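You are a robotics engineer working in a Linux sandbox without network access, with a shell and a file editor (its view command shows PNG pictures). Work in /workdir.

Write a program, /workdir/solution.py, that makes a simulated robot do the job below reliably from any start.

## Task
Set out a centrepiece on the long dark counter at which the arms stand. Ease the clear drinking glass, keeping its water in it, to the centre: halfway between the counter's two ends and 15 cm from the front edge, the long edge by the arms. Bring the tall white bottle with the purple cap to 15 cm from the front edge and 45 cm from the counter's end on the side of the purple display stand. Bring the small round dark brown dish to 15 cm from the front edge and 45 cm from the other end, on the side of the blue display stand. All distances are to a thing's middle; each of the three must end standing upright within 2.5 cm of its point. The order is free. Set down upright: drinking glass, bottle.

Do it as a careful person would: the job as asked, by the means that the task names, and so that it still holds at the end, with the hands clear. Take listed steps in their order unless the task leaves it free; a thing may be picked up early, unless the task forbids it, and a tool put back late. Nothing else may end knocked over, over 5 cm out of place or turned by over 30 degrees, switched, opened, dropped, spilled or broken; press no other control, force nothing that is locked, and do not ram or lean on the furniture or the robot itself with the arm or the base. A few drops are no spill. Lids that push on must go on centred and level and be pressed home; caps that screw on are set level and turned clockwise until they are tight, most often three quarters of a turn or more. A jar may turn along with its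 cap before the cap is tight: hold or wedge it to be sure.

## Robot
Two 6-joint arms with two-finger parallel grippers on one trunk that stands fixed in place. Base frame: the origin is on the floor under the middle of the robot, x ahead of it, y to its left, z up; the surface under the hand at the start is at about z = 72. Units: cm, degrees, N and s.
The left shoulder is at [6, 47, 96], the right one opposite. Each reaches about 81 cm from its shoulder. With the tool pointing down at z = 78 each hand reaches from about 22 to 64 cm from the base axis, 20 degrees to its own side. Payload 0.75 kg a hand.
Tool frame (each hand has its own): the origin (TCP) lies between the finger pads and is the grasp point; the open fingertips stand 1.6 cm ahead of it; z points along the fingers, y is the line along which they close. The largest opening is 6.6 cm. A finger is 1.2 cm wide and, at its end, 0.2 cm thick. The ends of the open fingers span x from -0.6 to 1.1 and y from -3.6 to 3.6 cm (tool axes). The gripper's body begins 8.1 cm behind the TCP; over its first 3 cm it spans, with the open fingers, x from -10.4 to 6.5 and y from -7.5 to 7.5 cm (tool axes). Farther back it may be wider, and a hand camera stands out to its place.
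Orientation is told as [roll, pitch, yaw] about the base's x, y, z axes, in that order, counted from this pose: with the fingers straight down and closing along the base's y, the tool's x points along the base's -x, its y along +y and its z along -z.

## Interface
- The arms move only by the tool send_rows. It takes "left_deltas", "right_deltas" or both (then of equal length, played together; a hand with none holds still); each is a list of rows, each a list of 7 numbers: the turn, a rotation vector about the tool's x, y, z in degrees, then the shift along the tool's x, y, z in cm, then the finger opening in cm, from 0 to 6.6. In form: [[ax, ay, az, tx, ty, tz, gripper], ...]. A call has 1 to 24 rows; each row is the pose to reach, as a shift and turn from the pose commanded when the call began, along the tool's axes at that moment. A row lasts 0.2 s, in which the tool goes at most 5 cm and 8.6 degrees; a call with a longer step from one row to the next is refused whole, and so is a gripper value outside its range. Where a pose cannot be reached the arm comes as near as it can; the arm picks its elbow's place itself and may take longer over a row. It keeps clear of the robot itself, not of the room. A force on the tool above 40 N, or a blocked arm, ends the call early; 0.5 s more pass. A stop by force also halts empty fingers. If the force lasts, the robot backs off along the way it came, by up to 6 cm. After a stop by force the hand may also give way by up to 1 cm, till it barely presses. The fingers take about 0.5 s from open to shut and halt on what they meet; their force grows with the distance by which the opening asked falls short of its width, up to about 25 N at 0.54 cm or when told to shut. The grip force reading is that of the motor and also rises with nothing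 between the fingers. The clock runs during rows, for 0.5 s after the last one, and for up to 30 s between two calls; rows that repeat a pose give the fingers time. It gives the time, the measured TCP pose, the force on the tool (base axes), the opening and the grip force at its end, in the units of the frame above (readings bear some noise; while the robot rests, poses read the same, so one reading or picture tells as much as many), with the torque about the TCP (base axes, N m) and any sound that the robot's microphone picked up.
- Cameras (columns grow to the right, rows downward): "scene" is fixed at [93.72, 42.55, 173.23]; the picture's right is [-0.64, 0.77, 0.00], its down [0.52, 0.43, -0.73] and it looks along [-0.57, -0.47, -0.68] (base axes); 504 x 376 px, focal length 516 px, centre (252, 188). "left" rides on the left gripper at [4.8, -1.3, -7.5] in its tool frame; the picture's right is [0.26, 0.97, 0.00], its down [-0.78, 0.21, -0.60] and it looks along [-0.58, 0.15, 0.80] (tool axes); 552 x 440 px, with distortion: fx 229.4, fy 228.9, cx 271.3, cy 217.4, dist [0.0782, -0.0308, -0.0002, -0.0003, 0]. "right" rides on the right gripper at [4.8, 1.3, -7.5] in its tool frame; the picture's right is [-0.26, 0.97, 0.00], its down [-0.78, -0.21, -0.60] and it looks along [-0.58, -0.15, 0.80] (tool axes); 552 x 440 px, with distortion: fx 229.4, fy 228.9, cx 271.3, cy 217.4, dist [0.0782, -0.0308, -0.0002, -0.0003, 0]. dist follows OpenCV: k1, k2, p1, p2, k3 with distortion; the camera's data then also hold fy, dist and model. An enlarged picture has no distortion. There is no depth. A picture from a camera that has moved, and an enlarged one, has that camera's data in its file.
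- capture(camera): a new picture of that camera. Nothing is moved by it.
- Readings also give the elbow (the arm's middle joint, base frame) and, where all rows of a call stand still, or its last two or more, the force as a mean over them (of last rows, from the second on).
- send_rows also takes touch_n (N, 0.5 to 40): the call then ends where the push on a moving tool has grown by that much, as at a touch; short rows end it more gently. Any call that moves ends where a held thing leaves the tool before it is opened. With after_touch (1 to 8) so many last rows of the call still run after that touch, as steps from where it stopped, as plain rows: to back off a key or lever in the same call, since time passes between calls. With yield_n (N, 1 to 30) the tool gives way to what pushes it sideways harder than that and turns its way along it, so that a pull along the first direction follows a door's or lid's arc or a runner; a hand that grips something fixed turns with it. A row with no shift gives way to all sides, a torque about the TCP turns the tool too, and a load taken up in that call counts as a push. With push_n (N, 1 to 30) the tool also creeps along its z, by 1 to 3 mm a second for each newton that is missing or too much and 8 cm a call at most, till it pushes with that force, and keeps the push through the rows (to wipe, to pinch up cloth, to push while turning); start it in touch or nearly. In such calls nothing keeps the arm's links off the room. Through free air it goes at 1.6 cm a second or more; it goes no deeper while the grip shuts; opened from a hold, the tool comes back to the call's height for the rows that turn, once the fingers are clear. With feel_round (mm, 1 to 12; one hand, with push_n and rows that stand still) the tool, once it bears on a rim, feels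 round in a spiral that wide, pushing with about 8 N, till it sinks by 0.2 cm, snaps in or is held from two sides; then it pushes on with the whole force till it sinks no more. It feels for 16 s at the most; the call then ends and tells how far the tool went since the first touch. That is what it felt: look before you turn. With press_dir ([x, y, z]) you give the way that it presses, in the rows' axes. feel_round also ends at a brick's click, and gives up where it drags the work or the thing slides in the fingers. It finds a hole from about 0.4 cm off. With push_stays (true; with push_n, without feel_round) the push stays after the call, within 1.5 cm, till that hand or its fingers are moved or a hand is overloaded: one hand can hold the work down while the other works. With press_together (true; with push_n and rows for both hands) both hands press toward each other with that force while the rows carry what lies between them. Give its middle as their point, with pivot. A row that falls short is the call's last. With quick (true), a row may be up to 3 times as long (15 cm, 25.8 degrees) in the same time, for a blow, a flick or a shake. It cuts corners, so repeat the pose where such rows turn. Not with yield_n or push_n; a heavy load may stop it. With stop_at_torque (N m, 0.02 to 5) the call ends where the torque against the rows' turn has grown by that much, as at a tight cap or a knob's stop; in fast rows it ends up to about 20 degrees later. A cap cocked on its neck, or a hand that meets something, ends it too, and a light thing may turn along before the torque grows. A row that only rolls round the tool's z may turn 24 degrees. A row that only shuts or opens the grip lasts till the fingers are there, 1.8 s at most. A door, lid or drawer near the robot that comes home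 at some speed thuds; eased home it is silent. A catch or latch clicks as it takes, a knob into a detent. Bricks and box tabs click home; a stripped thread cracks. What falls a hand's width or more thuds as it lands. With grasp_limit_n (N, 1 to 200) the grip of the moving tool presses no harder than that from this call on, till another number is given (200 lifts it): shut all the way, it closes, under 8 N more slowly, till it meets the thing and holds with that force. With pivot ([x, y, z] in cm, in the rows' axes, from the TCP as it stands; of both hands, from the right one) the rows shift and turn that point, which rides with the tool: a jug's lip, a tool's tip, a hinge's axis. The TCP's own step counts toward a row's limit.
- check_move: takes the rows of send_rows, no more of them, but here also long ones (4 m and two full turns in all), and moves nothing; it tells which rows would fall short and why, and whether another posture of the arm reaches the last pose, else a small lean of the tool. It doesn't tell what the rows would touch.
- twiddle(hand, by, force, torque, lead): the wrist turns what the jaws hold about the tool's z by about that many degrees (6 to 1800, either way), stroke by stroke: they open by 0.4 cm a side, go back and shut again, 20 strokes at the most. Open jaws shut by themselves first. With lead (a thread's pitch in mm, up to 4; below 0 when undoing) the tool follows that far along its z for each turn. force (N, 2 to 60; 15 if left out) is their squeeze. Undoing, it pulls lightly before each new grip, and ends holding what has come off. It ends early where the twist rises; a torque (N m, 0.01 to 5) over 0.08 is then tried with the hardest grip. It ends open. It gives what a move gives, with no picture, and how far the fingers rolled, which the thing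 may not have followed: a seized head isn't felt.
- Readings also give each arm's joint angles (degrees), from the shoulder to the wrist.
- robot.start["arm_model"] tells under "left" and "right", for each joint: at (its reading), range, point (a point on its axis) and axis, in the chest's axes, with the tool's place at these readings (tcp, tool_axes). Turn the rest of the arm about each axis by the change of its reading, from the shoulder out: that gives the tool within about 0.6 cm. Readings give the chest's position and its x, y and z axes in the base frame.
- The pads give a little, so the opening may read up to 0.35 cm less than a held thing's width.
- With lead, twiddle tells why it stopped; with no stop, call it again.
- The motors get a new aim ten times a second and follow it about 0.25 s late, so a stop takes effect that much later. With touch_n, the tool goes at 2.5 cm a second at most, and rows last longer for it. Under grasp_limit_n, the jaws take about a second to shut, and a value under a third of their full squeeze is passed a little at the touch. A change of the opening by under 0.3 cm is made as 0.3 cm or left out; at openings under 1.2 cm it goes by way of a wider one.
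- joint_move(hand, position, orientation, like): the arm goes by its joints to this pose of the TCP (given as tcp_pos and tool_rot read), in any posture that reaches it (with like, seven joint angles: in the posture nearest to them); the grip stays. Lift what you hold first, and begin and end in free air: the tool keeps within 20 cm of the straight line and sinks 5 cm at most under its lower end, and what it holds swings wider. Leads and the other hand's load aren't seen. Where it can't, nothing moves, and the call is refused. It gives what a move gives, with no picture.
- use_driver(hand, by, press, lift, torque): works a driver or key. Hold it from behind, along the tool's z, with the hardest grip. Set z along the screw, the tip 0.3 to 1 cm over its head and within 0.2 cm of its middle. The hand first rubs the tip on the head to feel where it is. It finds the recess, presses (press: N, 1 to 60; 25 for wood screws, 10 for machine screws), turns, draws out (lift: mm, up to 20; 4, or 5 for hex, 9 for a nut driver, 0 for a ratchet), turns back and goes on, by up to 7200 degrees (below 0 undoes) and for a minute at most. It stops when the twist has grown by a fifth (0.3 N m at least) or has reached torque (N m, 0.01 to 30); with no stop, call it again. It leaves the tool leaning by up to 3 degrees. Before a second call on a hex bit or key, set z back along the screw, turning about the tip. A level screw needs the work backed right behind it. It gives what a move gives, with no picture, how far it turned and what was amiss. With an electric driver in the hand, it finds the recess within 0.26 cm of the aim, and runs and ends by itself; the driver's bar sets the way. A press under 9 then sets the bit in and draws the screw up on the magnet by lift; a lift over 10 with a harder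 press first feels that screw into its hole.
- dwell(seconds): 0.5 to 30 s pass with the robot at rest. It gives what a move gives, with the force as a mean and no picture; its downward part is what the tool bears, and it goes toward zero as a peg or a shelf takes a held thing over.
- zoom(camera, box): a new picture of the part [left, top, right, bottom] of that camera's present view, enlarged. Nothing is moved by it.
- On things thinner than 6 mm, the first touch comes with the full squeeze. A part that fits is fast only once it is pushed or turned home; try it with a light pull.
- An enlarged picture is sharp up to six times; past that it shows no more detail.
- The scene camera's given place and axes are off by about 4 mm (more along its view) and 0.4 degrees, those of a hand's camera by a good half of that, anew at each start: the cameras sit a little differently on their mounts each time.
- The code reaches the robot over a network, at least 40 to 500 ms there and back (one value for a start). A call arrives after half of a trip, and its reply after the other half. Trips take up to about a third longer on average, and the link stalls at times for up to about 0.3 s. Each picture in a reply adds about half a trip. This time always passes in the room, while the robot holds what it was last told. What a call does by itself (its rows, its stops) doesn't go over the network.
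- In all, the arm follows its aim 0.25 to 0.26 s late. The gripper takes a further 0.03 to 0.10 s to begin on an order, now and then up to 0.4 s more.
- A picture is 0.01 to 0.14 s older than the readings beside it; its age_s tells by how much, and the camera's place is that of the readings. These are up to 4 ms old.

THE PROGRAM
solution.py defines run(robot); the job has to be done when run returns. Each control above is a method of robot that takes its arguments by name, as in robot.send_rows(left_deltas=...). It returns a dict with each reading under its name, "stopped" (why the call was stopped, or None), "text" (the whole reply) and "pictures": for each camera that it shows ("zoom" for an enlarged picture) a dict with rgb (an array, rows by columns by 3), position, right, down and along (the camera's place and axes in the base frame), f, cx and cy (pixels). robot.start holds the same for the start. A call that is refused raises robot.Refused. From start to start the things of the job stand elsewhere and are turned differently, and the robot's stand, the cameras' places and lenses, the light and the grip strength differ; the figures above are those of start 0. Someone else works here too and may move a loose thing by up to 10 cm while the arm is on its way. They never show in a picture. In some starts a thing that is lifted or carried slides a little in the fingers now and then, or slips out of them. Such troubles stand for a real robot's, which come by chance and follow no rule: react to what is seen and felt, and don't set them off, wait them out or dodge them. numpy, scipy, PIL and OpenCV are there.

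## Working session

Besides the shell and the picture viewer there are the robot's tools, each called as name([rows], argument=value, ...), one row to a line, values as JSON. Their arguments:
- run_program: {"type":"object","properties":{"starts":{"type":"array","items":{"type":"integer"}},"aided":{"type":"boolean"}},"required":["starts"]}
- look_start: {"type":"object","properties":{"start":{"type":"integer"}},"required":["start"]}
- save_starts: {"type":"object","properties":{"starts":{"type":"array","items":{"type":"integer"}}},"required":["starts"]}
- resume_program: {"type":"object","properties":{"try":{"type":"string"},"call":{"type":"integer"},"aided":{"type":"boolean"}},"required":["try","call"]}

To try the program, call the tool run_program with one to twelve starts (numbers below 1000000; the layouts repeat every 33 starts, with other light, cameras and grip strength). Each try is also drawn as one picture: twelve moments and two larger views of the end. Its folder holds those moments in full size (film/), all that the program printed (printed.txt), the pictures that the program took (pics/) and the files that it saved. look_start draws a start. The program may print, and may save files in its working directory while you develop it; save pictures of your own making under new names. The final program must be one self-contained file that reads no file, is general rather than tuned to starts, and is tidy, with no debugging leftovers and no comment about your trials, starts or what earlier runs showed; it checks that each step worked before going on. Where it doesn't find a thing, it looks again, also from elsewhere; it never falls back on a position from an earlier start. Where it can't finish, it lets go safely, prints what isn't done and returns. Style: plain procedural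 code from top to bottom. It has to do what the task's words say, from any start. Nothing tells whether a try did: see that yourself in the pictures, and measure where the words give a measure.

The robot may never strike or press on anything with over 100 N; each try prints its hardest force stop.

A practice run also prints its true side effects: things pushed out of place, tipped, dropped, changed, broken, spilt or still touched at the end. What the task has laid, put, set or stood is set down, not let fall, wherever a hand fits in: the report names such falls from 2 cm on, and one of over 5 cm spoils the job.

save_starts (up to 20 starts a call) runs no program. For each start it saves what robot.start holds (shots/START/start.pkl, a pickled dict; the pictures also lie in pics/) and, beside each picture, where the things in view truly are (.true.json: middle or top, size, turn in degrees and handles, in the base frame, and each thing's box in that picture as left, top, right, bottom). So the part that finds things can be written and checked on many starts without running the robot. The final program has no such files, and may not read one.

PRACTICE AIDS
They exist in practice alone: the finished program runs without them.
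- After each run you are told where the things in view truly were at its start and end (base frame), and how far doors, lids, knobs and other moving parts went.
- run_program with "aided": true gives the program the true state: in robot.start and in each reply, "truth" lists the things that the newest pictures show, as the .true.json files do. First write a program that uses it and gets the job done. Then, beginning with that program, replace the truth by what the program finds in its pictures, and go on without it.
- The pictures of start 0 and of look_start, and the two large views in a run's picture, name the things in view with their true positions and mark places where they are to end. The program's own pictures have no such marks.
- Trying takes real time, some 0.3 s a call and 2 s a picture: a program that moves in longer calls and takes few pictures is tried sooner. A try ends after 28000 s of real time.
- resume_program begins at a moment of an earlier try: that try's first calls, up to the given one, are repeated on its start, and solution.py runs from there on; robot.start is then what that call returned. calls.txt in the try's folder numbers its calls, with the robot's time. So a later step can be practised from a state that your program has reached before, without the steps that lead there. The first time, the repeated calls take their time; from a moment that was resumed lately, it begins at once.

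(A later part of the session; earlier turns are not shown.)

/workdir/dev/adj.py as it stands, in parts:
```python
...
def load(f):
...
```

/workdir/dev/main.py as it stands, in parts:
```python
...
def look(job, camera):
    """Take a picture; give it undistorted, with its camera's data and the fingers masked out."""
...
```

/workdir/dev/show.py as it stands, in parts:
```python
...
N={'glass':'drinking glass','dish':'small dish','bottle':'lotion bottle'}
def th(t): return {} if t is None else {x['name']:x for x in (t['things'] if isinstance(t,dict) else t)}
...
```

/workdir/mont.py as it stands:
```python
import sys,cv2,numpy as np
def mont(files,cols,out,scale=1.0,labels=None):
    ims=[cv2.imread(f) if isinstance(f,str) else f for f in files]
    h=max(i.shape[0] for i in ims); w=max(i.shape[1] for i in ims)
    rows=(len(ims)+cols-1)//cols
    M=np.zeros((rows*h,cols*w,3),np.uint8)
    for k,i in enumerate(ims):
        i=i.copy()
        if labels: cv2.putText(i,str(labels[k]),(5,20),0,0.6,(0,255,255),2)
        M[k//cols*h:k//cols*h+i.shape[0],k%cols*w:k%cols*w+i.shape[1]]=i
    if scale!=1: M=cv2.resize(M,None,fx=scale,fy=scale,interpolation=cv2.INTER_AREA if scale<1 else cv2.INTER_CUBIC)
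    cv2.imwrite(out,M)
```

run_program(starts=[0,1,2,4,8,9,11,14], aided=true)

```text
start 0: the program ran to its end; ended at 777 s after 866 calls; force stops 0; side effects: none; picture: runs/007_start0/film.png
truly, at the start (base frame, cm): drinking glass middle [34.0, -54.8, 78.2], turned -102.0 degrees; table top top [59.7, -10.0, 72.0], turned -90.0 degrees; lotion bottle middle [29.2, 1.9, 84.4], turned 170.0 degrees; small dish middle [35.8, -40.2, 73.6], turned 27.0 degrees; bottle cap middle [29.2, 1.9, 96.3], turned 170.0 degrees; sponge middle [53.0, -57.0, 73.6]; barcode scanner trigger middle [54.1, -67.5, 84.5], turned to -0.0 degrees (shut 0.0, open 12.0); barcode scanner middle [57.5, -67.5, 81.6], turned -90.0 degrees
truly, at the end (base frame, cm): drinking glass middle [42.0, -10.5, 78.2], turned -41.0 degrees; table top top [59.7, -10.0, 72.0], turned -90.0 degrees; lotion bottle middle [39.8, 7.1, 84.4], turned -177.0 degrees; small dish middle [35.8, -40.2, 73.6], turned 27.0 degrees; barcode scanner trigger middle [54.1, -67.5, 84.5], turned to -0.0 degrees (shut 0.0, open 12.0); barcode scanner middle [57.5, -67.5, 81.6], turned -90.0 degrees; bottle cap middle [39.8, 7.1, 96.3], turned -177.0 degrees; sponge middle [53.0, -57.0, 73.6]; ink pad middle [53.4, 44.0, 72.7], turned -90.0 degrees
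truly, parts that move: barcode scanner trigger turns from 0 (shut) to 12 (open) degrees: -0 at the start, -0 to -0 on the way, -0 at the end; ink pad lid turns from 0 (shut) to 178 (open) degrees: 178 at the start, 178 to 178 on the way, 178 at the end; back half of the highland journeys paperback turns from 0 (shut) to 178 (open) degrees: -0 at the start, -0 to -0 on the way, -0 at the end; back half of the hundred years paperback turns from 0 (shut) to 178 (open) degrees: -0 at the start, -0 to -0 on the way, -0 at the end; back half of the business basics paperback turns from 0 (shut) to 178 (open) degrees: -0 at the start, -0 to -0 on the way, -0 at the end; front half of the school diaries paperback turns from 0 (shut) to 178 (open) degrees: -0 at the start, -0 to -0 on the way, -0 at the end; back half of the writing handbook hardback turns from 0 (shut) to 178 (open) degrees: -0 at the start, -0 to -0 on the way, -0 at the end; back half of the world letters paperback turns from 0 (shut) to 178 (open) degrees: -0 at the start, -0 to -0 on the way, -0 at the end
Done: the bottle is 0.7 cm from its point.
Not done: the glass is 2.9 cm from its point.
Not done: the dish is 13.7 cm from its point.

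start 1: the program ran to its end; ended at 821 s after 858 calls; force stops 0; side effects: none; picture: runs/007_start1/film.png
truly, at the start (base frame, cm): drinking glass middle [54.3, -33.1, 78.2], turned -77.0 degrees; table top top [59.7, -10.0, 72.0], turned -90.0 degrees; lotion bottle middle [50.5, 17.1, 84.4], turned -11.0 degrees; small dish middle [32.7, -21.2, 73.6], turned 87.0 degrees; bottle cap middle [50.5, 17.1, 96.3], turned -11.0 degrees; sponge middle [53.0, -57.0, 73.6]; barcode scanner trigger middle [54.1, -67.5, 84.5], turned to -0.0 degrees (shut 0.0, open 12.0); barcode scanner middle [57.5, -67.5, 81.6], turned -90.0 degrees; slip pad middle [54.8, 30.0, 72.4], turned 2.0 degrees
truly, at the end (base frame, cm): drinking glass middle [41.7, -9.7, 78.2], turned -97.0 degrees; table top top [59.7, -10.0, 72.0], turned -90.0 degrees; lotion bottle middle [39.4, 7.1, 84.4], turned -23.0 degrees; small dish middle [39.7, -27.2, 73.6], turned 89.0 degrees; barcode scanner trigger middle [54.1, -67.5, 84.5], turned to -0.0 degrees (shut 0.0, open 12.0); barcode scanner middle [57.5, -67.5, 81.6], turned -90.0 degrees; bottle cap middle [39.4, 7.1, 96.3], turned -23.0 degrees; sponge middle [53.0, -57.0, 73.6]; ink pad middle [53.4, 44.0, 72.7], turned -90.0 degrees
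truly, parts that move: barcode scanner trigger turns from 0 (shut) to 12 (open) degrees: -0 at the start, -0 to -0 on the way, -0 at the end; ink pad lid turns from 0 (shut) to 178 (open) degrees: 178 at the start, 178 to 178 on the way, 178 at the end; back half of the highland journeys paperback turns from 0 (shut) to 178 (open) degrees: -0 at the start, -0 to -0 on the way, -0 at the end; back half of the world letters paperback turns from 0 (shut) to 178 (open) degrees: -0 at the start, -0 to -0 on the way, -0 at the end; front half of the home almanac paperback turns from 0 (shut) to 178 (open) degrees: -0 at the start, -0 to -0 on the way, -0 at the end; front half of the old prose paperback turns from 0 (shut) to 178 (open) degrees: -0 at the start, -0 to -0 on the way, -0 at the end; back half of the hundred years paperback turns from 0 (shut) to 178 (open) degrees: -0 at the start, -0 to -0 on the way, -0 at the end; back half of the business basics paperback turns from 0 (shut) to 178 (open) degrees: -0 at the start, -0 to -0 on the way, -0 at the end
Done: the bottle is 0.6 cm from its point.
Not done: the glass is 2.6 cm from its point.
Done: the dish is 0.3 cm from its point.

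start 2: the program ran to its end; ended at 240 s after 265 calls; force stops 2, the hardest at 46 N; side effects: none; picture: runs/007_start2/film.png
truly, at the start (base frame, cm): drinking glass middle [36.6, -23.4, 78.2], turned -83.0 degrees; table top top [64.7, 0.0, 72.0], turned -90.0 degrees; lotion bottle middle [42.8, 43.6, 84.4], turned 169.0 degrees; small dish middle [44.0, -10.3, 73.6], turned 76.0 degrees; bottle cap middle [42.8, 43.6, 96.3], turned 169.0 degrees
truly, at the end (base frame, cm): drinking glass middle [46.9, 0.2, 78.2], turned -66.0 degrees; table top top [64.7, 0.0, 72.0], turned -90.0 degrees; lotion bottle middle [44.6, 17.0, 84.4], turned 136.0 degrees; small dish middle [39.5, -1.9, 73.6], turned 119.0 degrees; bottle cap middle [44.6, 17.0, 96.3], turned 136.0 degrees; barcode scanner trigger middle [59.1, -57.5, 84.5], turned to -0.0 degrees (shut 0.0, open 12.0); barcode scanner middle [62.5, -57.5, 81.6], turned -90.0 degrees
truly, parts that move: barcode scanner trigger turns from 0 (shut) to 12 (open) degrees: -0 at the start, -0 to -0 on the way, -0 at the end; ink pad lid turns from 0 (shut) to 178 (open) degrees: 178 at the start, 178 to 178 on the way, 178 at the end; back half of the highland journeys paperback turns from 0 (shut) to 178 (open) degrees: -0 at the start, -0 to -0 on the way, -0 at the end; back half of the hundred years paperback turns from 0 (shut) to 178 (open) degrees: -0 at the start, -0 to -0 on the way, -0 at the end; back half of the business basics paperback turns from 0 (shut) to 178 (open) degrees: -0 at the start, -0 to -0 on the way, -0 at the end; front half of the school diaries paperback turns from 0 (shut) to 178 (open) degrees: -0 at the start, -0 to -0 on the way, -0 at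 the end; back half of the world letters paperback turns from 0 (shut) to 178 (open) degrees: -0 at the start, -0 to -0 on the way, -0 at the end
A move was stopped: stopped in row 5 (right hand): the force on the tool passed its limit at 46 N (the readings are from after the stop); the commanded pose is now the measured one
The glass is not where it was; looking for it again.
A move was stopped: stopped in row 5 (right hand): the force on the tool passed its limit at 40 N (the readings are from after the stop); the commanded pose is now the measured one
The glass is not where it was; looking for it again.
Done: the bottle is 0.9 cm from its point.
Not done: the glass is 2.8 cm from its point.
Not done: the dish is 15.6 cm from its point.

start 4: the program ran to its end; ended at 203 s after 237 calls; force stops 0; side effects: none; picture: runs/007_start4/film.png
truly, at the start (base frame, cm): drinking glass middle [40.5, -61.7, 78.2], turned -87.0 degrees; table top top [59.7, -10.0, 72.0], turned -90.0 degrees; lotion bottle middle [29.5, 16.9, 84.4], turned -39.0 degrees; small dish middle [35.3, -24.6, 73.6], turned -122.0 degrees; bottle cap middle [29.5, 16.9, 96.3], turned -39.0 degrees; barcode scanner trigger middle [54.1, -67.5, 84.5], turned to -0.0 degrees (shut 0.0, open 12.0); sponge middle [53.0, -57.0, 73.6]; barcode scanner middle [57.5, -67.5, 81.6], turned -90.0 degrees
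truly, at the end (base frame, cm): drinking glass middle [40.2, -9.7, 78.2], turned 2.0 degrees; table top top [59.7, -10.0, 72.0], turned -90.0 degrees; lotion bottle middle [39.6, 7.2, 84.4], turned -39.0 degrees; small dish middle [38.9, -26.6, 73.6], turned -137.0 degrees; barcode scanner trigger middle [54.1, -67.5, 84.5], turned to -0.0 degrees (shut 0.0, open 12.0); barcode scanner middle [57.5, -67.5, 81.6], turned -90.0 degrees; bottle cap middle [39.6, 7.2, 96.3], turned -39.0 degrees; ink pad middle [53.4, 44.0, 72.7], turned -90.0 degrees; sponge middle [53.0, -57.0, 73.6]
truly, parts that move: barcode scanner trigger turns from 0 (shut) to 12 (open) degrees: -0 at the start, -0 to -0 on the way, -0 at the end; ink pad lid turns from 0 (shut) to 178 (open) degrees: 178 at the start, 178 to 178 on the way, 178 at the end; back half of the highland journeys paperback turns from 0 (shut) to 178 (open) degrees: -0 at the start, -0 to -0 on the way, -0 at the end; back half of the hundred years paperback turns from 0 (shut) to 178 (open) degrees: -0 at the start, -0 to -0 on the way, -0 at the end; back half of the business basics paperback turns from 0 (shut) to 178 (open) degrees: -0 at the start, -0 to -0 on the way, -0 at the end; front half of the school diaries paperback turns from 0 (shut) to 178 (open) degrees: -0 at the start, -0 to -0 on the way, -0 at the end; back half of the writing handbook hardback turns from 0 (shut) to 178 (open) degrees: -0 at the start, -0 to -0 on the way, -0 at the end; back half of the world letters paperback turns from 0 (shut) to 178 (open) degrees: -0 at the start, -0 to -0 on the way, -0 at the end
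Done: the bottle is 0.8 cm from its point.
Done: the glass is 1.1 cm from its point.
Done: the dish is 0.3 cm from its point.

start 8: the program ran to its end; ended at 251 s after 316 calls; force stops 0; side effects: glass tipped; spilled 244 ml or g; something was spilt; picture: runs/007_start8/film.png
truly, at the start (base frame, cm): drinking glass middle [33.1, -61.0, 78.2], turned -175.0 degrees; table top top [54.8, -5.0, 72.0], turned -90.0 degrees; lotion bottle middle [23.9, 15.9, 84.4], turned -114.0 degrees; small dish middle [31.8, -35.0, 73.6], turned 35.0 degrees; bottle cap middle [23.9, 15.9, 96.3], turned -114.0 degrees; barcode scanner middle [52.5, -62.5, 81.6], turned -90.0 degrees; sponge middle [48.0, -52.0, 73.6]
truly, at the end (base frame, cm): drinking glass middle [34.0, -4.6, 75.9], turned -48.0 degrees; table top top [54.8, -5.0, 72.0], turned -90.0 degrees; lotion bottle middle [35.0, 10.4, 84.4], turned -105.0 degrees; small dish middle [34.8, -22.4, 73.6], turned 1.0 degrees; barcode scanner trigger middle [49.1, -62.5, 84.5], turned to -0.0 degrees (shut 0.0, open 12.0); barcode scanner middle [52.5, -62.5, 81.6], turned -90.0 degrees; bottle cap middle [35.0, 10.4, 96.3], turned -105.0 degrees; sponge middle [48.0, -52.0, 73.6]; ink pad middle [48.4, 49.0, 72.7], turned -90.0 degrees; slip pad middle [49.8, 35.0, 72.4], turned 2.0 degrees
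truly, parts that move: barcode scanner trigger turns from 0 (shut) to 12 (open) degrees: -0 at the start, -0 to -0 on the way, -0 at the end; ink pad lid turns from 0 (shut) to 178 (open) degrees: 178 at the start, 178 to 178 on the way, 178 at the end; back half of the hundred years paperback turns from 0 (shut) to 178 (open) degrees: -0 at the start, -0 to -0 on the way, -0 at the end; back half of the business basics paperback turns from 0 (shut) to 178 (open) degrees: -0 at the start, -0 to -0 on the way, -0 at the end; front half of the school diaries paperback turns from 0 (shut) to 178 (open) degrees: -0 at the start, -0 to -0 on the way, -0 at the end; back half of the writing handbook hardback turns from 0 (shut) to 178 (open) degrees: -0 at the start, -0 to -0 on the way, -0 at the end; back half of the highland journeys paperback turns from 0 (shut) to 178 (open) degrees: -0 at the start, -0 to -0 on the way, -0 at the end; back half of the world letters paperback turns from 0 (shut) to 178 (open) degrees: -0 at the start, -0 to -0 on the way, -0 at the end
The dish is not where it was; looking for it again.
Done: the bottle is 0.7 cm from its point.
Not done: the glass was not found standing on the counter.
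Done: the dish is 0.4 cm from its point.

start 9: the program ran to its end; ended at 797 s after 863 calls; force stops 0; side effects: none; picture: runs/007_start9/film.png
truly, at the start (base frame, cm): drinking glass middle [42.3, -41.6, 78.2], turned 16.0 degrees; table top top [54.7, -10.0, 72.0], turned -90.0 degrees; lotion bottle middle [23.6, 18.5, 84.4], turned 62.0 degrees; small dish middle [23.7, -40.0, 73.6], turned -19.0 degrees; bottle cap middle [23.6, 18.5, 96.3], turned 62.0 degrees; barcode scanner trigger middle [49.1, -67.5, 84.5], turned to -0.0 degrees (shut 0.0, open 12.0); sponge middle [48.0, -57.0, 73.6]; barcode scanner middle [52.5, -67.5, 81.6], turned -90.0 degrees; slip pad middle [49.8, 30.0, 72.4], turned 2.0 degrees
truly, at the end (base frame, cm): drinking glass middle [35.7, -8.9, 78.2], turned 177.0 degrees; table top top [54.7, -10.0, 72.0], turned -90.0 degrees; lotion bottle middle [34.8, 6.0, 84.4], turned 67.0 degrees; small dish middle [34.8, -26.7, 73.6], turned -67.0 degrees; barcode scanner trigger middle [49.1, -67.5, 84.5], turned to -0.0 degrees (shut 0.0, open 12.0); barcode scanner middle [52.5, -67.5, 81.6], turned -90.0 degrees; ink pad middle [48.4, 44.0, 72.7], turned -90.0 degrees; sponge middle [48.0, -57.0, 73.6]; bottle cap middle [34.8, 6.0, 96.3], turned 67.0 degrees
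truly, parts that move: barcode scanner trigger turns from 0 (shut) to 12 (open) degrees: -0 at the start, -0 to -0 on the way, -0 at the end; ink pad lid turns from 0 (shut) to 178 (open) degrees: 178 at the start, 178 to 178 on the way, 178 at the end; back half of the highland journeys paperback turns from 0 (shut) to 178 (open) degrees: -0 at the start, -0 to -0 on the way, -0 at the end; back half of the hundred years paperback turns from 0 (shut) to 178 (open) degrees: -0 at the start, -0 to -0 on the way, -0 at the end; back half of the business basics paperback turns from 0 (shut) to 178 (open) degrees: -0 at the start, -0 to -0 on the way, -0 at the end; front half of the school diaries paperback turns from 0 (shut) to 178 (open) degrees: -0 at the start, -0 to -0 on the way, -0 at the end; back half of the world letters paperback turns from 0 (shut) to 178 (open) degrees: -0 at the start, -0 to -0 on the way, -0 at the end; front half of the home almanac paperback turns from 0 (shut) to 178 (open) degrees: -0 at the start, -0 to -0 on the way, -0 at the end
Done: the bottle is 1.2 cm from its point.
Done: the glass is 1.4 cm from its point.
Done: the dish is 0.3 cm from its point.

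start 11: the program ran to its end; ended at 659 s after 848 calls; force stops 0; side effects: none; picture: runs/007_start11/film.png
truly, at the start (base frame, cm): drinking glass middle [49.5, -35.6, 78.2], turned 91.0 degrees; table top top [64.7, -10.0, 72.0], turned -90.0 degrees; lotion bottle middle [38.7, 9.0, 84.4], turned 71.0 degrees; small dish middle [38.2, -39.5, 73.6], turned 112.0 degrees; bottle cap middle [38.7, 9.0, 96.3], turned 71.0 degrees
truly, at the end (base frame, cm): drinking glass middle [46.6, -10.8, 78.2], turned 116.0 degrees; table top top [64.7, -10.0, 72.0], turned -90.0 degrees; lotion bottle middle [44.4, 6.4, 84.4], turned 73.0 degrees; small dish middle [38.2, -39.5, 73.6], turned 112.0 degrees; barcode scanner trigger middle [59.1, -67.5, 84.5], turned to -0.0 degrees (shut 0.0, open 12.0)
truly, parts that move: barcode scanner trigger turns from 0 (shut) to 12 (open) degrees: -0 at the start, -0 to -0 on the way, -0 at the end; back half of the highland journeys paperback turns from 0 (shut) to 178 (open) degrees: -0 at the start, -0 to -0 on the way, -0 at the end; back half of the hundred years paperback turns from 0 (shut) to 178 (open) degrees: -0 at the start, -0 to -0 on the way, -0 at the end; back half of the business basics paperback turns from 0 (shut) to 178 (open) degrees: -0 at the start, -0 to -0 on the way, -0 at the end; front half of the school diaries paperback turns from 0 (shut) to 178 (open) degrees: -0 at the start, -0 to -0 on the way, -0 at the end; back half of the world letters paperback turns from 0 (shut) to 178 (open) degrees: -0 at the start, -0 to -0 on the way, -0 at the end; front half of the home almanac paperback turns from 0 (shut) to 178 (open) degrees: -0 at the start, -0 to -0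 on the way, -0 at the end
Done: the bottle is 0.6 cm from its point.
Not done: the glass is 2.7 cm from its point.
Not done: the dish is 13.7 cm from its point.

start 14: the program ran to its end; ended at 674 s after 863 calls; force stops 0; side effects: none; picture: runs/007_start14/film.png
truly, at the start (base frame, cm): drinking glass middle [62.8, -41.9, 78.2], turned -83.0 degrees; table top top [59.7, -10.0, 72.0], turned -90.0 degrees; lotion bottle middle [51.7, 10.4, 84.4], turned 150.0 degrees; small dish middle [50.8, -26.3, 73.6], turned 64.0 degrees; bottle cap middle [51.7, 10.4, 96.3], turned 150.0 degrees; sponge middle [53.0, -57.0, 73.6]; barcode scanner trigger middle [54.1, -67.5, 84.5], turned to -0.0 degrees (shut 0.0, open 12.0); barcode scanner middle [57.5, -67.5, 81.6], turned -90.0 degrees
truly, at the end (base frame, cm): drinking glass middle [39.2, -7.4, 78.2], turned -85.0 degrees; table top top [59.7, -10.0, 72.0], turned -90.0 degrees; lotion bottle middle [51.7, 10.4, 84.4], turned 150.0 degrees; small dish middle [50.8, -26.3, 73.6], turned 64.0 degrees; barcode scanner trigger middle [54.1, -67.5, 84.5], turned to -0.0 degrees (shut 0.0, open 12.0); barcode scanner middle [57.5, -67.5, 81.6], turned -90.0 degrees; ink pad middle [53.4, 44.0, 72.7], turned -90.0 degrees; sponge middle [53.0, -57.0, 73.6]; bottle cap middle [51.7, 10.4, 96.3], turned 150.0 degrees
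truly, parts that move: barcode scanner trigger turns from 0 (shut) to 12 (open) degrees: -0 at the start, -0 to -0 on the way, -0 at the end; ink pad lid turns from 0 (shut) to 178 (open) degrees: 178 at the start, 178 to 178 on the way, 178 at the end; back half of the business basics paperback turns from 0 (shut) to 178 (open) degrees: -0 at the start, -0 to -0 on the way, -0 at the end; back half of the hundred years paperback turns from 0 (shut) to 178 (open) degrees: -0 at the start, -0 to -0 on the way, -0 at the end; back half of the writing handbook hardback turns from 0 (shut) to 178 (open) degrees: -0 at the start, -0 to -0 on the way, -0 at the end; front half of the school diaries paperback turns from 0 (shut) to 178 (open) degrees: -0 at the start, -0 to -0 on the way, -0 at the end; back half of the highland journeys paperback turns from 0 (shut) to 178 (open) degrees: -0 at the start, -0 to -0 on the way, -0 at the end
Not done: the bottle is 12.0 cm from its point.
Done: the glass is 1.9 cm from its point.
Not done: the dish is 10.8 cm from its point.
```

```bash
cd /workdir/dev; python summ.py 007 | cut -c1-330; python show.py 007_start0 glass | grep -v "find_th" | sed -n 1,45p | cut -c1-150 | grep -v -E "^[0-9]+ .* gap 0.3[0-9] +\(\[3[0-9]\.[0-9], -[2-4][0-9]"
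```

```text
007_start0 b [0.8 0.1] g [ 3.  -0.5] d [ -3.2 -13.2] |bottle l+1 t25 s0/0 |glass r-1 t18 s0/0 |glass r-1 t18 s0/0 |glass r-1 t18 s0/0 |glass r-1 t18 s0/0 |glass r-1 t18 s0/0 |glass r-1 t18 s0/0 |glass r-1 t18 s0/0 |glass r-1 t18 s0/0 |glass r-1 t18 s0/0 |glass r-1 t18 s0/0 |glass r-1 t18 s0/0 |glass r-1 t18 s0/0 |glass r-1 t18 s
007_start1 b [0.4 0.1] g [2.7 0.3] d [ 0.7 -0.2] |bottle l+1 t25 s0/0 |dish r+1 t10 s-20/10 |glass r-1 t18 s0/0 |glass r-1 t18 s0/0 |glass r-1 t18 s0/0 |glass r-1 t18 s0/0 |glass r-1 t18 s0/0 |glass r-1 t18 s0/0 |glass r-1 t18 s0/0 |glass r-1 t18 s0/0 |glass r-1 t18 s0/0 |glass r-1 t18 s0/0 |glass r-1 t18 s0/0 |glass r-1 t18 s0/
007_start11 b [ 0.4 -0.6] g [ 2.6 -0.8] d [ -5.8 -12.5] |bottle l+1 t25 s0/0 |glass r-1 t18 s0/0 |glass r-1 t18 s0/0 |glass r-1 t18 s0/0 |glass r-1 t18 s0/0 |glass r-1 t18 s0/0 |glass r-1 t18 s0/0 |glass r-1 t18 s0/0 |glass r-1 t18 s0/0 |glass r-1 t18 s0/0 |glass r-1 t18 s0/0 |glass r-1 t18 s0/0 |glass r-1 t18 s0/0 |glass r-1 t1
007_start14 b [12.7  3.4] g [0.2 2.6] d [11.8  0.7] |glass r+1 t18 s0/0 |glass r+1 t18 s0/0 |glass r+1 t18 s0/0 |glass r+1 t18 s0/0 |glass r+1 t18 s0/0 |glass r+1 t18 s0/0 |glass r+1 t18 s0/0 |glass r+1 t18 s0/0 |glass r+1 t18 s0/0 |glass r+1 t18 s0/0 |glass r+1 t18 s0/0 |glass r+1 t18 s0/0 |glass r+1 t18 s0/0 |glass r+1 t18 s0/
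007_start2 b [0.6 0. ] g [2.9 0.2] d [-4.5 15.1] |bottle l+1 t25 s0/0 |glass r-1 t34 s-10/-10 STOP@115 LOST@116 |glass r-1 t34 s-10/-10 STOP@156 LOST@157 MISSING@185 MISSING@200 |glass r-1 t26 s0/0 |dish nohold |glass nohold
007_start4 b [0.6 0.2] g [1.2 0.3] d [-0.1  0.4] |bottle l+1 t25 s0/0 |dish r+1 t10 s0/0 |glass r-1 t18 s0/0
007_start8 b [ 1.  -1.6] g [0.  0.4] d [ 0.8 -0.4] |dish r-1 t10 s0/0 LOST@50 |dish r-1 t10 s50/10 |glass r+1 t18 s0/0 MISSING@226 MISSING@241 |bottle l+1 t25 s0/0 MISSING@301 MISSING@316
007_start9 b [ 0.8 -1. ] g [1.7 1.1] d [0.8 0.3] |bottle l+1 t25 s0/0 MISSING@100 |glass r-1 t18 s-10/-10 |glass r-1 t18 s-20/-20 MISSING@243 MISSING@258 |glass r-1 t18 s-20/-10 MISSING@315 |glass r-1 t18 s-10/-10 MISSING@387 MISSING@402 |glass r-1 t18 s-10/-10 MISSING@459 MISSING@474 |glass r-1 t18 s-20/-10 MISSING@531 MISSING@
  # next_move ('glass', ([39.36, -9.64]))
  # choose_hold ('glass', ('right', -1, 18, ([0, 0, 0, 0, 0, 0, 0, 0, 0, 0, 0, 0, 0, 0, 0])))
103 93.3 r [28.6, -57.25, 104.41] [-3.2, -17.7, -14.1] F [10 -4  6] gap 6.6   
104 94.6 r [28.56, -57.32, 104.33] [-2.7, -18.0, -14.5] F [ 9 -2  4] gap 4.2   
105 95.8 r [28.92, -57.61, 96.53] [-3.9, -19.6, -14.2] F [-1 -1  8] gap 4.2   ([34.0, -54.8, 78.2], 0, 72.0)
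  # sight ('right', 'glass', ([ 33.79, -54.43]), ([ 33.59, -54.52,   0.  ]))
108 98.2 r [31.04, -58.37, 87.92] [-3.7, -18.5, -14.3] F [1 0 8] gap 4.2   ([34.0, -54.8, 78.2], 0, 72.0)
  # sight ('right', 'glass', ([ 33.59, -54.52]), ([ 33.62, -54.05,   0.  ]))
111 99.9 r [31.95, -58.04, 85.21] [-3.7, -18.4, -14.0] F [ 1 -2  8] gap 4.2   ([34.0, -54.8, 78.2], 0, 72.0)
113 101.4 r [32.45, -58.09, 83.3] [-3.6, -18.1, -14.0] F [-1 -1  8] gap 4.2   ([34.0, -54.8, 78.2], 0, 72.0)
  # approach ('glass', (([ 32.52, -58.16,  83.  ]), ([[-0.92,  0.26,  0.3 ],       [ 0.25,  0.97, -0.08],       [-0.31,  0.  , -0.95]])))
115 102.9 r [32.49, -58.01, 83.24] [-3.1, -18.2, -15.4] F [ 1 -1 10] gap 0.5   ([33.7, -54.6, 78.3], 1, 72.0)
117 104.6 r [31.8, -57.79, 83.9] [-3.6, -15.9, -13.1] F [  4   0 -18] gap 0.29   ([32.6, -54.6, 78.6], 6, 71.8)
119 106.1 r [32.42, -58.14, 85.28] [-3.7, -18.2, -13.8] F [  1   1 -18] gap 0.29   ([33.5, -55.0, 80.0], 6, 73.3)
121 108.0 r [36.66, -58.66, 86.05] [-4.0, -20.0, -12.5] F [-12   4  -4] gap 0.29   ([37.8, -55.6, 80.7], 6, 73.9)
123 109.9 r [40.29, -56.66, 85.35] [-3.6, -18.7, -7.7] F [-13   4  -4] gap 0.29   ([41.0, -53.5, 80.1], 6, 73.4)
125 111.8 r [42.87, -53.52, 85.28] [-4.1, -18.5, -2.5] F [-13   2  -3] gap 0.29   ([43.3, -50.4, 80.0], 6, 73.3)
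127 113.7 r [45.97, -50.61, 85.26] [-3.5, -18.8, 1.5] F [-13   0  -4] gap 0.29   ([46.1, -47.5, 80.0], 5, 73.3)
129 115.6 r [48.62, -47.34, 85.15] [-3.8, -18.4, 6.2] F [-15  -1  -3] gap 0.29   ([48.4, -44.3, 79.9], 5, 73.2)
131 117.3 r [49.28, -43.5, 85.24] [-3.5, -18.6, 11.2] F [-15  -1  -4] gap 0.29   ([48.8, -40.5, 80.0], 5, 73.3)
133 119.2 r [49.54, -39.35, 85.25] [-3.9, -18.5, 16.5] F [-16  -3  -3] gap 0.29   ([48.7, -36.4, 80.0], 6, 73.4)
135 120.9 r [49.05, -35.66, 85.13] [-3.6, -18.5, 20.9] F [-14  -4  -1] gap 0.29   ([48.0, -32.8, 79.9], 5, 73.3)
137 122.9 r [48.06, -31.63, 85.24] [-3.9, -18.8, 26.5] F [-7 -3 -4] gap 0.29   ([46.8, -29.0, 80.0], 6, 73.4)
139 124.7 r [46.4, -27.89, 85.08] [-3.9, -18.6, 31.8] F [ 8  4 -2] gap 0.29   ([44.8, -25.4, 79.9], 6, 73.2)
141 126.4 r [44.64, -24.54, 85.03] [-3.6, -18.6, 36.4] F [-6 -5 -5] gap 0.29   ([42.8, -22.2, 79.9], 5, 73.2)
143 128.3 r [43.53, -20.46, 85.59] [-3.7, -18.8, 41.5] F [-13 -10  -3] gap 0.29   ([41.5, -18.3, 80.5], 5, 73.8)
145 130.2 r [42.44, -16.75, 85.35] [-3.6, -18.7, 45.6] F [-13 -11  -4] gap 0.29   ([40.2, -14.7, 80.3], 5, 73.6)
147 132.1 r [42.44, -12.51, 85.17] [-3.8, -18.7, 49.2] F [-12 -13  -3] gap 0.29   ([40.1, -10.7, 80.1], 5, 73.4)
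149 133.4 r [42.49, -12.45, 85.22] [-3.8, -18.6, 49.2] F [-12 -13  -5] gap 0.29   ([40.2, -10.7, 80.2], 5, 73.5)
  # carry ('glass', True)
151 138.3 r [42.94, -12.04, 83.53] [-3.8, -19.7, 49.2] F [2 2 7] gap 0.29 push  ([40.7, -10.2, 78.5], 5, 71.8)
153 139.8 r [42.92, -11.98, 83.44] [-3.9, -19.9, 49.1] F [2 2 4] gap 4.19   ([41.1, -10.3, 78.2], 0, 72.0)
155 141.9 r [41.11, -13.59, 88.6] [-3.4, -18.4, 49.0] F [11 13 -5] gap 4.19   ([41.1, -10.3, 78.2], 0, 72.0)
157 143.6 r [40.99, -13.79, 103.84] [-3.4, -17.6, 48.9] F [ 0  2 -8] gap 4.19   
  # let_go right
  # next_move ('glass', ([39.36, -9.64]))
  # choose_hold ('glass', ('right', -1, 18, ([0, 0])))
184 167.4 r [41.06, -16.68, 104.53] [-4.1, -18.3, 46.5] F [-10 -10  -5] gap 6.59   
185 168.6 r [41.2, -16.43, 104.54] [-4.3, -18.5, 46.9] F [-8 -8 -2] gap 4.19   
186 169.9 r [41.61, -15.94, 96.33] [-3.8, -19.5, 47.0] F [1 2 6] gap 4.19   ([41.1, -10.3, 78.2], 0, 72.0)
  # sight ('right', 'glass', ([ 41.19, -10.43]), ([40.66, -9.97,  0.  ]))
189 172.3 r [42.72, -14.22, 87.93] [-3.6, -18.7, 46.8] F [1 0 7] gap 4.19   ([41.1, -10.3, 78.2], 0, 72.0)
  # sight ('right', 'glass', ([40.66, -9.97]), ([40.47, -9.83,  0.  ]))
192 174.0 r [42.86, -13.56, 84.77] [-3.6, -17.9, 46.9] F [-10 -11   3] gap 4.19   ([41.1, -10.3, 78.2], 0, 72.0)
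194 175.5 r [43.64, -12.65, 83.44] [-3.5, -19.2, 46.7] F [-5 -6  4] gap 4.19   ([41.1, -10.3, 78.2], 0, 72.0)
```

```bash
cd /workdir/dev; python show.py 007_start8 glass | cut -c1-150 | grep -v -E "^[0-9]+ .* gap 0.[0-9]+ +\(\[3[0-9]\.[0-9], -[2-4][0-9]" | head -40
```

```text
  # next_move ('glass', ([34.65, -5.53]))
  # choose_hold ('glass', ('right', 1, 18, ([0, 0, 0, 0, 0, 0, 0, 0, 0, 0, 0, 0, 0, 0, 0, 0, 0, 0])))
141 113.3 r [31.97, -55.47, 104.26] [0.0, -17.9, -25.9] F [12 -2  7] gap 6.6   
142 114.5 r [31.96, -55.71, 104.21] [0.2, -18.0, -26.0] F [10 -1  4] gap 4.19   
143 115.7 r [31.78, -55.58, 96.46] [0.0, -19.5, -26.4] F [0 0 8] gap 4.19   ([33.1, -61.0, 78.2], 0, 72.0)
  # sight ('right', 'glass', ([ 33.42, -61.24]), ([ 33.22, -61.  ,   0.  ]))
146 117.7 r [33.75, -56.48, 88.1] [-0.6, -18.5, -26.4] F [3 0 8] gap 4.19   ([33.1, -61.0, 78.2], 0, 72.0)
  # sight ('right', 'glass', ([ 33.22, -61.  ]), ([ 33.14, -60.64,   0.  ]))
149 119.0 r [34.53, -56.68, 85.26] [-0.5, -18.4, -26.0] F [2 0 8] gap 4.19   ([33.1, -61.0, 78.2], 0, 72.0)
151 120.3 r [34.82, -56.75, 83.11] [-0.6, -17.5, -26.1] F [-4  0  6] gap 4.19   ([33.1, -61.0, 78.2], 0, 72.0)
  # approach ('glass', (([ 35.1 , -56.87,  83.  ]), ([[-0.84,  0.46,  0.27],       [ 0.44,  0.89, -0.14],       [-0.31,  0.  , -0.95]])))
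153 121.6 r [34.91, -56.85, 83.13] [-0.8, -17.9, -25.7] F [ 0  0 10] gap 0.49   ([32.9, -60.3, 78.2], 0, 72.0)
155 123.2 r [34.26, -56.59, 83.65] [-0.8, -15.4, -26.4] F [  1   0 -18] gap 0.3   ([32.3, -59.6, 78.5], 5, 71.9)
157 124.5 r [34.94, -56.82, 85.08] [-0.4, -18.1, -26.6] F [  0  -1 -16] gap 0.3   ([33.2, -59.9, 79.9], 5, 73.1)
159 126.0 r [36.09, -53.92, 85.59] [-0.9, -19.3, -18.7] F [ 7 -4 -2] gap 0.53   ([34.6, -57.5, 78.4], 3, 71.9)
161 127.6 r [36.78, -49.76, 85.63] [-0.5, -19.2, -11.7] F [-12   0   0] gap 0.53   ([35.7, -53.5, 78.4], 3, 71.9)
163 129.1 r [37.1, -46.28, 85.42] [-0.6, -18.7, -4.8] F [-13  -2   2] gap 0.56   ([36.4, -50.3, 78.3], 2, 71.9)
171 135.2 r [41.17, -32.42, 84.96] [-0.7, -17.7, 17.4] F [-12  -8   2] gap 0.73   ([41.2, -37.8, 78.9], 19, 71.3)
173 136.6 r [43.19, -29.41, 85.1] [-0.7, -18.0, 20.8] F [-14  -9   2] gap 0.69   ([43.0, -34.8, 78.9], 23, 71.3)
175 138.1 r [44.84, -26.07, 85.19] [-0.4, -18.4, 24.3] F [-13 -10   1] gap 0.66   ([44.6, -31.5, 78.9], 26, 70.9)
177 139.5 r [46.29, -22.6, 84.99] [-0.2, -18.3, 27.3] F [-14 -12   1] gap 0.66   ([45.8, -28.2, 78.9], 32, 70.6)
179 141.0 r [46.5, -18.98, 85.2] [-0.5, -18.0, 31.2] F [-15 -13   0] gap 0.59   ([46.0, -24.5, 78.9], 32, 70.5)
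181 142.4 r [45.65, -15.41, 85.12] [-0.8, -18.0, 35.1] F [-12 -15   2] gap 0.59   ([45.6, -21.0, 78.9], 33, 70.5)
183 144.1 r [43.5, -11.97, 85.13] [-0.8, -18.5, 40.0] F [-12 -14   0] gap 0.59   ([43.9, -17.5, 78.9], 33, 70.5)
185 145.6 r [41.3, -8.91, 85.12] [-0.6, -18.0, 43.7] F [-12 -16   1] gap 0.59   ([42.0, -14.5, 78.9], 34, 70.4)
187 147.1 r [38.57, -6.27, 85.16] [-0.3, -18.5, 48.1] F [ 1 -2  4] gap 0.59   ([39.7, -11.7, 78.9], 33, 70.4)
189 148.7 r [34.86, -4.33, 84.47] [-0.6, -17.8, 52.7] F [10 13  0] gap 0.69   ([37.2, -9.9, 78.8], 36, 70.7)
191 150.2 r [31.05, -3.25, 84.4] [-0.5, -17.2, 56.4] F [12 17  0] gap 0.69   ([33.9, -8.8, 78.8], 37, 70.7)
193 151.2 r [31.03, -3.17, 84.93] [-0.5, -17.8, 56.5] F [ 9 14 -1] gap 0.63   ([33.3, -8.5, 78.9], 34, 70.5)
  # carry ('glass', True)
195 155.9 r [31.22, -2.24, 84.64] [-0.1, -21.2, 56.6] F [ 2  4 10] gap 0.63 push  ([33.4, -7.8, 78.8], 39, 70.3)
197 158.0 r [31.28, -2.2, 84.68] [-0.4, -21.4, 57.0] F [2 4 1] gap 4.22   ([33.4, -7.6, 78.7], 41, 70.3)
199 159.9 r [29.75, -4.55, 88.86] [-0.4, -18.5, 56.6] F [ 9 16 -4] gap 4.22   ([34.0, -4.5, 76.1], 82, 69.9)
201 161.3 r [29.55, -5.03, 103.79] [-0.5, -17.7, 56.7] F [-1  0 -9] gap 4.22   
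  # let_go right
  # find_things {'bottle': ([23.62, 16.56]), 'dish': ([ 34.82, -22.84])}
  # find_things {'bottle': ([23.62, 16.56]), 'dish': ([ 34.82, -22.84])}
```

```bash
cd /workdir/dev; python show.py 007_start2 97 122 | cut -c1-190; cat > moved.py <<'E'
import pickle,sys,glob,numpy as np
from show import th,N
for d in sorted(glob.glob('../runs/'+sys.argv[1]+'*')):
    L=pickle.load(open(d+'/log.pkl','rb'));P={};name=None;held=None;last=None
    for e in L:
        if e['kind']=='fn' and e['fn']=='next_move': name=e['data'][0]
        if e['kind']=='fn' and e['fn']=='approach' and e['data'][1] is not None: held=name
        if e['kind']=='fn' and e['fn']=='let_go': held=None
        if e['kind']=='call' and e['call']=='send_rows': last=e['reply']
        for t in (e.get('truth'),e.get('reply',{}).get('truth')):
            for k,x in th(t).items():
                if 'centre' not in x or k=='bottle cap': continue
                c=np.array(x['centre'])
                if k in P and np.linalg.norm(c-P[k][0])>0.8 and k!=N.get(held):
                    print(d[8:],k,P[k][0],'->',c,'calls',P[k][1],e['n'],'t',last['time_s'],'target',name,'L',last['left_tcp_pos'],'R',last['right_tcp_pos'])
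                P[k]=(c,e.get('n'))
E
python moved.py 007
```

```text
  # find_things {'bottle': ([44.44, 16.93]), 'glass': ([ 36.44, -23.87]), 'dish': ([ 43.64, -10.87])}
  # next_move ('glass', ([44.04,  0.28]))
  # choose_hold ('glass', ('right', -1, 34, ([-10, -10, -10, -10, -10, -10, -10, -10, -10, -10, -10, -10, -10, -10])))
105 94.5 r [31.84, -31.04, 104.5] [-2.6, -34.1, 27.6] F [7 4 6] gap 6.6   
106 95.8 r [31.81, -30.92, 104.41] [-2.7, -34.3, 27.9] F [7 4 7] gap 4.19   
107 97.3 r [32.03, -30.82, 94.77] [-2.0, -35.2, 27.6] F [0 2 8] gap 4.19   ([36.6, -23.4, 78.2], 0, 72.0)
  # sight ('right', 'glass', ([ 36.44, -23.87]), ([ 35.91, -23.63,   0.  ]))
110 99.7 r [34.96, -29.1, 86.91] [-1.9, -33.1, 27.0] F [-9 -7  2] gap 4.19   ([36.6, -23.4, 78.2], 0, 72.0)
  # sight ('right', 'glass', ([ 35.91, -23.63]), ([ 35.28, -23.71,   0.  ]))
113 101.5 r [36.85, -27.67, 86.29] [-0.9, -36.4, 26.3] F [-16 -11  13] gap 4.19   ([38.1, -22.2, 78.2], 0, 72.0)
115 103.6 r [38.03, -26.68, 86.28] [-0.3, -38.3, 25.6] F [1 2 1] gap 4.19  stopped in row 5 (right hand): the force on the tool passed its limit at 46 N (the readings are from after the stop
  # approach ('glass', None)
117 105.8 r [34.37, -28.64, 91.53] [-0.4, -38.0, 25.7] F [12  6 -4] gap 4.19   ([39.4, -21.2, 78.2], 0, 72.0)
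119 107.5 r [33.93, -28.84, 103.38] [-0.7, -37.1, 26.0] F [  0   0 -10] gap 4.19   
  # let_go right
007_start2 drinking glass [ 36.6 -23.4  78.2] -> [ 38.1 -22.2  78.2] calls 112 113 t 101.5 target glass L [29.9, 47.04, 110.47] R [36.85, -27.67, 86.29]
007_start2 drinking glass [ 38.1 -22.2  78.2] -> [ 39.4 -21.2  78.2] calls 113 115 t 103.6 target glass L [29.88, 47.08, 110.46] R [38.03, -26.68, 86.28]
007_start2 drinking glass [ 39.4 -21.2  78.2] -> [ 40.9 -19.9  78.2] calls 153 154 t 138.6 target glass L [29.93, 47.15, 110.28] R [39.36, -25.35, 86.24]
007_start2 drinking glass [ 40.9 -20.   78.2] -> [ 42.4 -18.7  78.2] calls 154 156 t 140.8 target glass L [29.92, 47.19, 110.29] R [40.85, -24.12, 86.23]
007_start2 small dish [ 44.  -10.3  73.6] -> [42.5 -6.7 73.6] calls 222 224 t 202.4 target glass L [29.84, 47.17, 110.19] R [46.98, -14.57, 85.68]
007_start2 small dish [42.5 -6.7 73.6] -> [41.1 -4.  73.6] calls 224 226 t 204.3 target glass L [29.84, 47.17, 110.19] R [47.19, -10.58, 85.36]
007_start2 small dish [41.2 -4.  73.6] -> [39.8 -2.3 73.6] calls 226 228 t 206.2 target glass L [29.83, 47.17, 110.2] R [47.28, -6.48, 85.44]
007_start8 small dish [ 31.8 -35.   73.6] -> [ 27.1 -31.5  73.6] calls 44 45 t 37.6 target dish L [29.84, 46.92, 110.25] R [32.11, -38.34, 79.96]
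007_start8 small dish [ 26.8 -31.3  73.6] -> [ 25.4 -30.2  73.6] calls 47 48 t 38.8 target dish L [29.83, 46.92, 110.25] R [33.32, -36.95, 79.9]
```

```bash
cd /workdir; python - <<'E'
from mont import mont
import glob,cv2,numpy as np
def g(d,ns): return [glob.glob(f'runs/{d}/pics/{n:03d}_*.png')[0] for n in ns]
f=g('007_start8',[152,154,158,160,164,172])+g('007_start0',[114,116,120,126,140,150])+g('006_start3',[102,104,108,148,150,154])
mont([(255*(cv2.imread(x)/255.)**0.7).astype(np.uint8)[:330,40:520] for x in f],6,'v/z.png',0.62,[x[-13:-4] for x in f])
E
```

```text
Traceback (most recent call last):
  File "<stdin>", line 4, in <module>
  File "<stdin>", line 3, in g
IndexError: list index out of range
```

View /workdir/v/z.png

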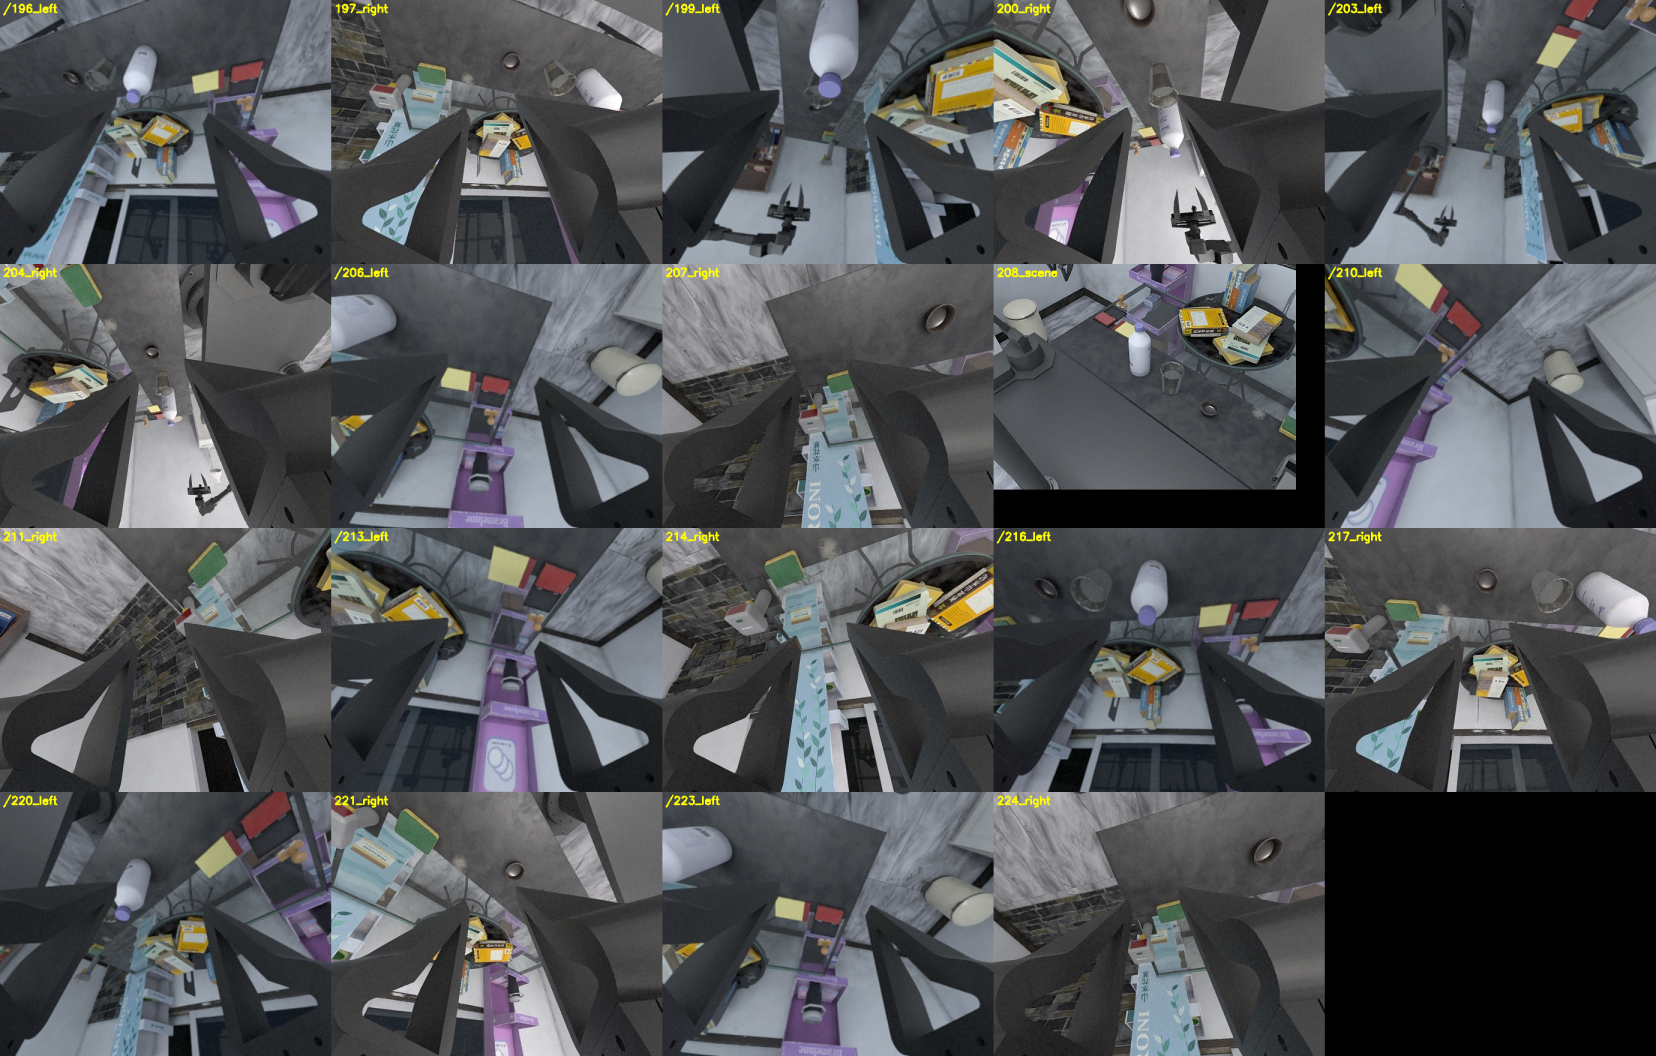

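```bash
cd /workdir/dev; cat > logs.py <<'E'
import pickle,glob,json,types,numpy as np,cv2
from show import th,N
def load(d):
    """events; every picture-taking event gets 'pic' (file) and 'reading' (last move's reply), 'T' (truth so far)"""
    d=sorted(glob.glob('../runs/*'+d))[-1]
    L=pickle.load(open(d+'/log.pkl','rb'))
    F=sorted((f for f in glob.glob(d+'/pics/*.png') if '/000_' not in f),key=lambda f:int(f.split('/')[-1].split('_')[0]))
    it=iter(F);reading=L[0]['reply'];T={};name=None
    for e in L:
        for t in (e.get('truth'),e.get('reply',{}).get('truth')): T={**T,**th(t)}
        if e['kind']=='fn' and e['fn']=='next_move' and e['data']: name=e['data'][0]
        if e['kind']=='call':
            if e['call']=='send_rows': reading=e['reply']
            if e['call'] in('capture','zoom') or 'truth' in e: e['pic']=next(it,None)
        e['reading']=reading;e['T']=T;e['name']=name
    return L
def picture(e):
    p=json.load(open(e['pic'][:-3]+'json'));p['rgb']=cv2.imread(e['pic'])[:,:,::-1].copy();return p
def cam(e): return e['pic'].split('_')[-1][:-4]
def fake(job,e):
    p=picture(e);job['reading']=e['reading'];job['robot']=types.SimpleNamespace(capture=lambda camera:dict(pictures={camera:p}))
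def view(m,job,e):
    fake(job,e);return m.look(job,cam(e))
def bright(f): return (255*(cv2.imread(f)/255.)**0.7).astype(np.uint8)
E
python - <<'E'
from logs import *
import sys;sys.path.insert(0,'..')
from mont import mont
ims=[];lab=[]
for d,ns in(('007_start8',[151,153,157,159,163,171]),('007_start0',[113,115,119,125,139,149]),('006_start3',[101,103,107,147,149,153])):
    L=load(d)
    for e in L:
        if e.get('pic') and e['n'] in ns: ims.append(bright(e['pic'])[:330,40:520]);lab.append(str(e['n']))
mont(ims,6,'../v/z.png',0.62,lab)
E
```

```text
(no output)
```

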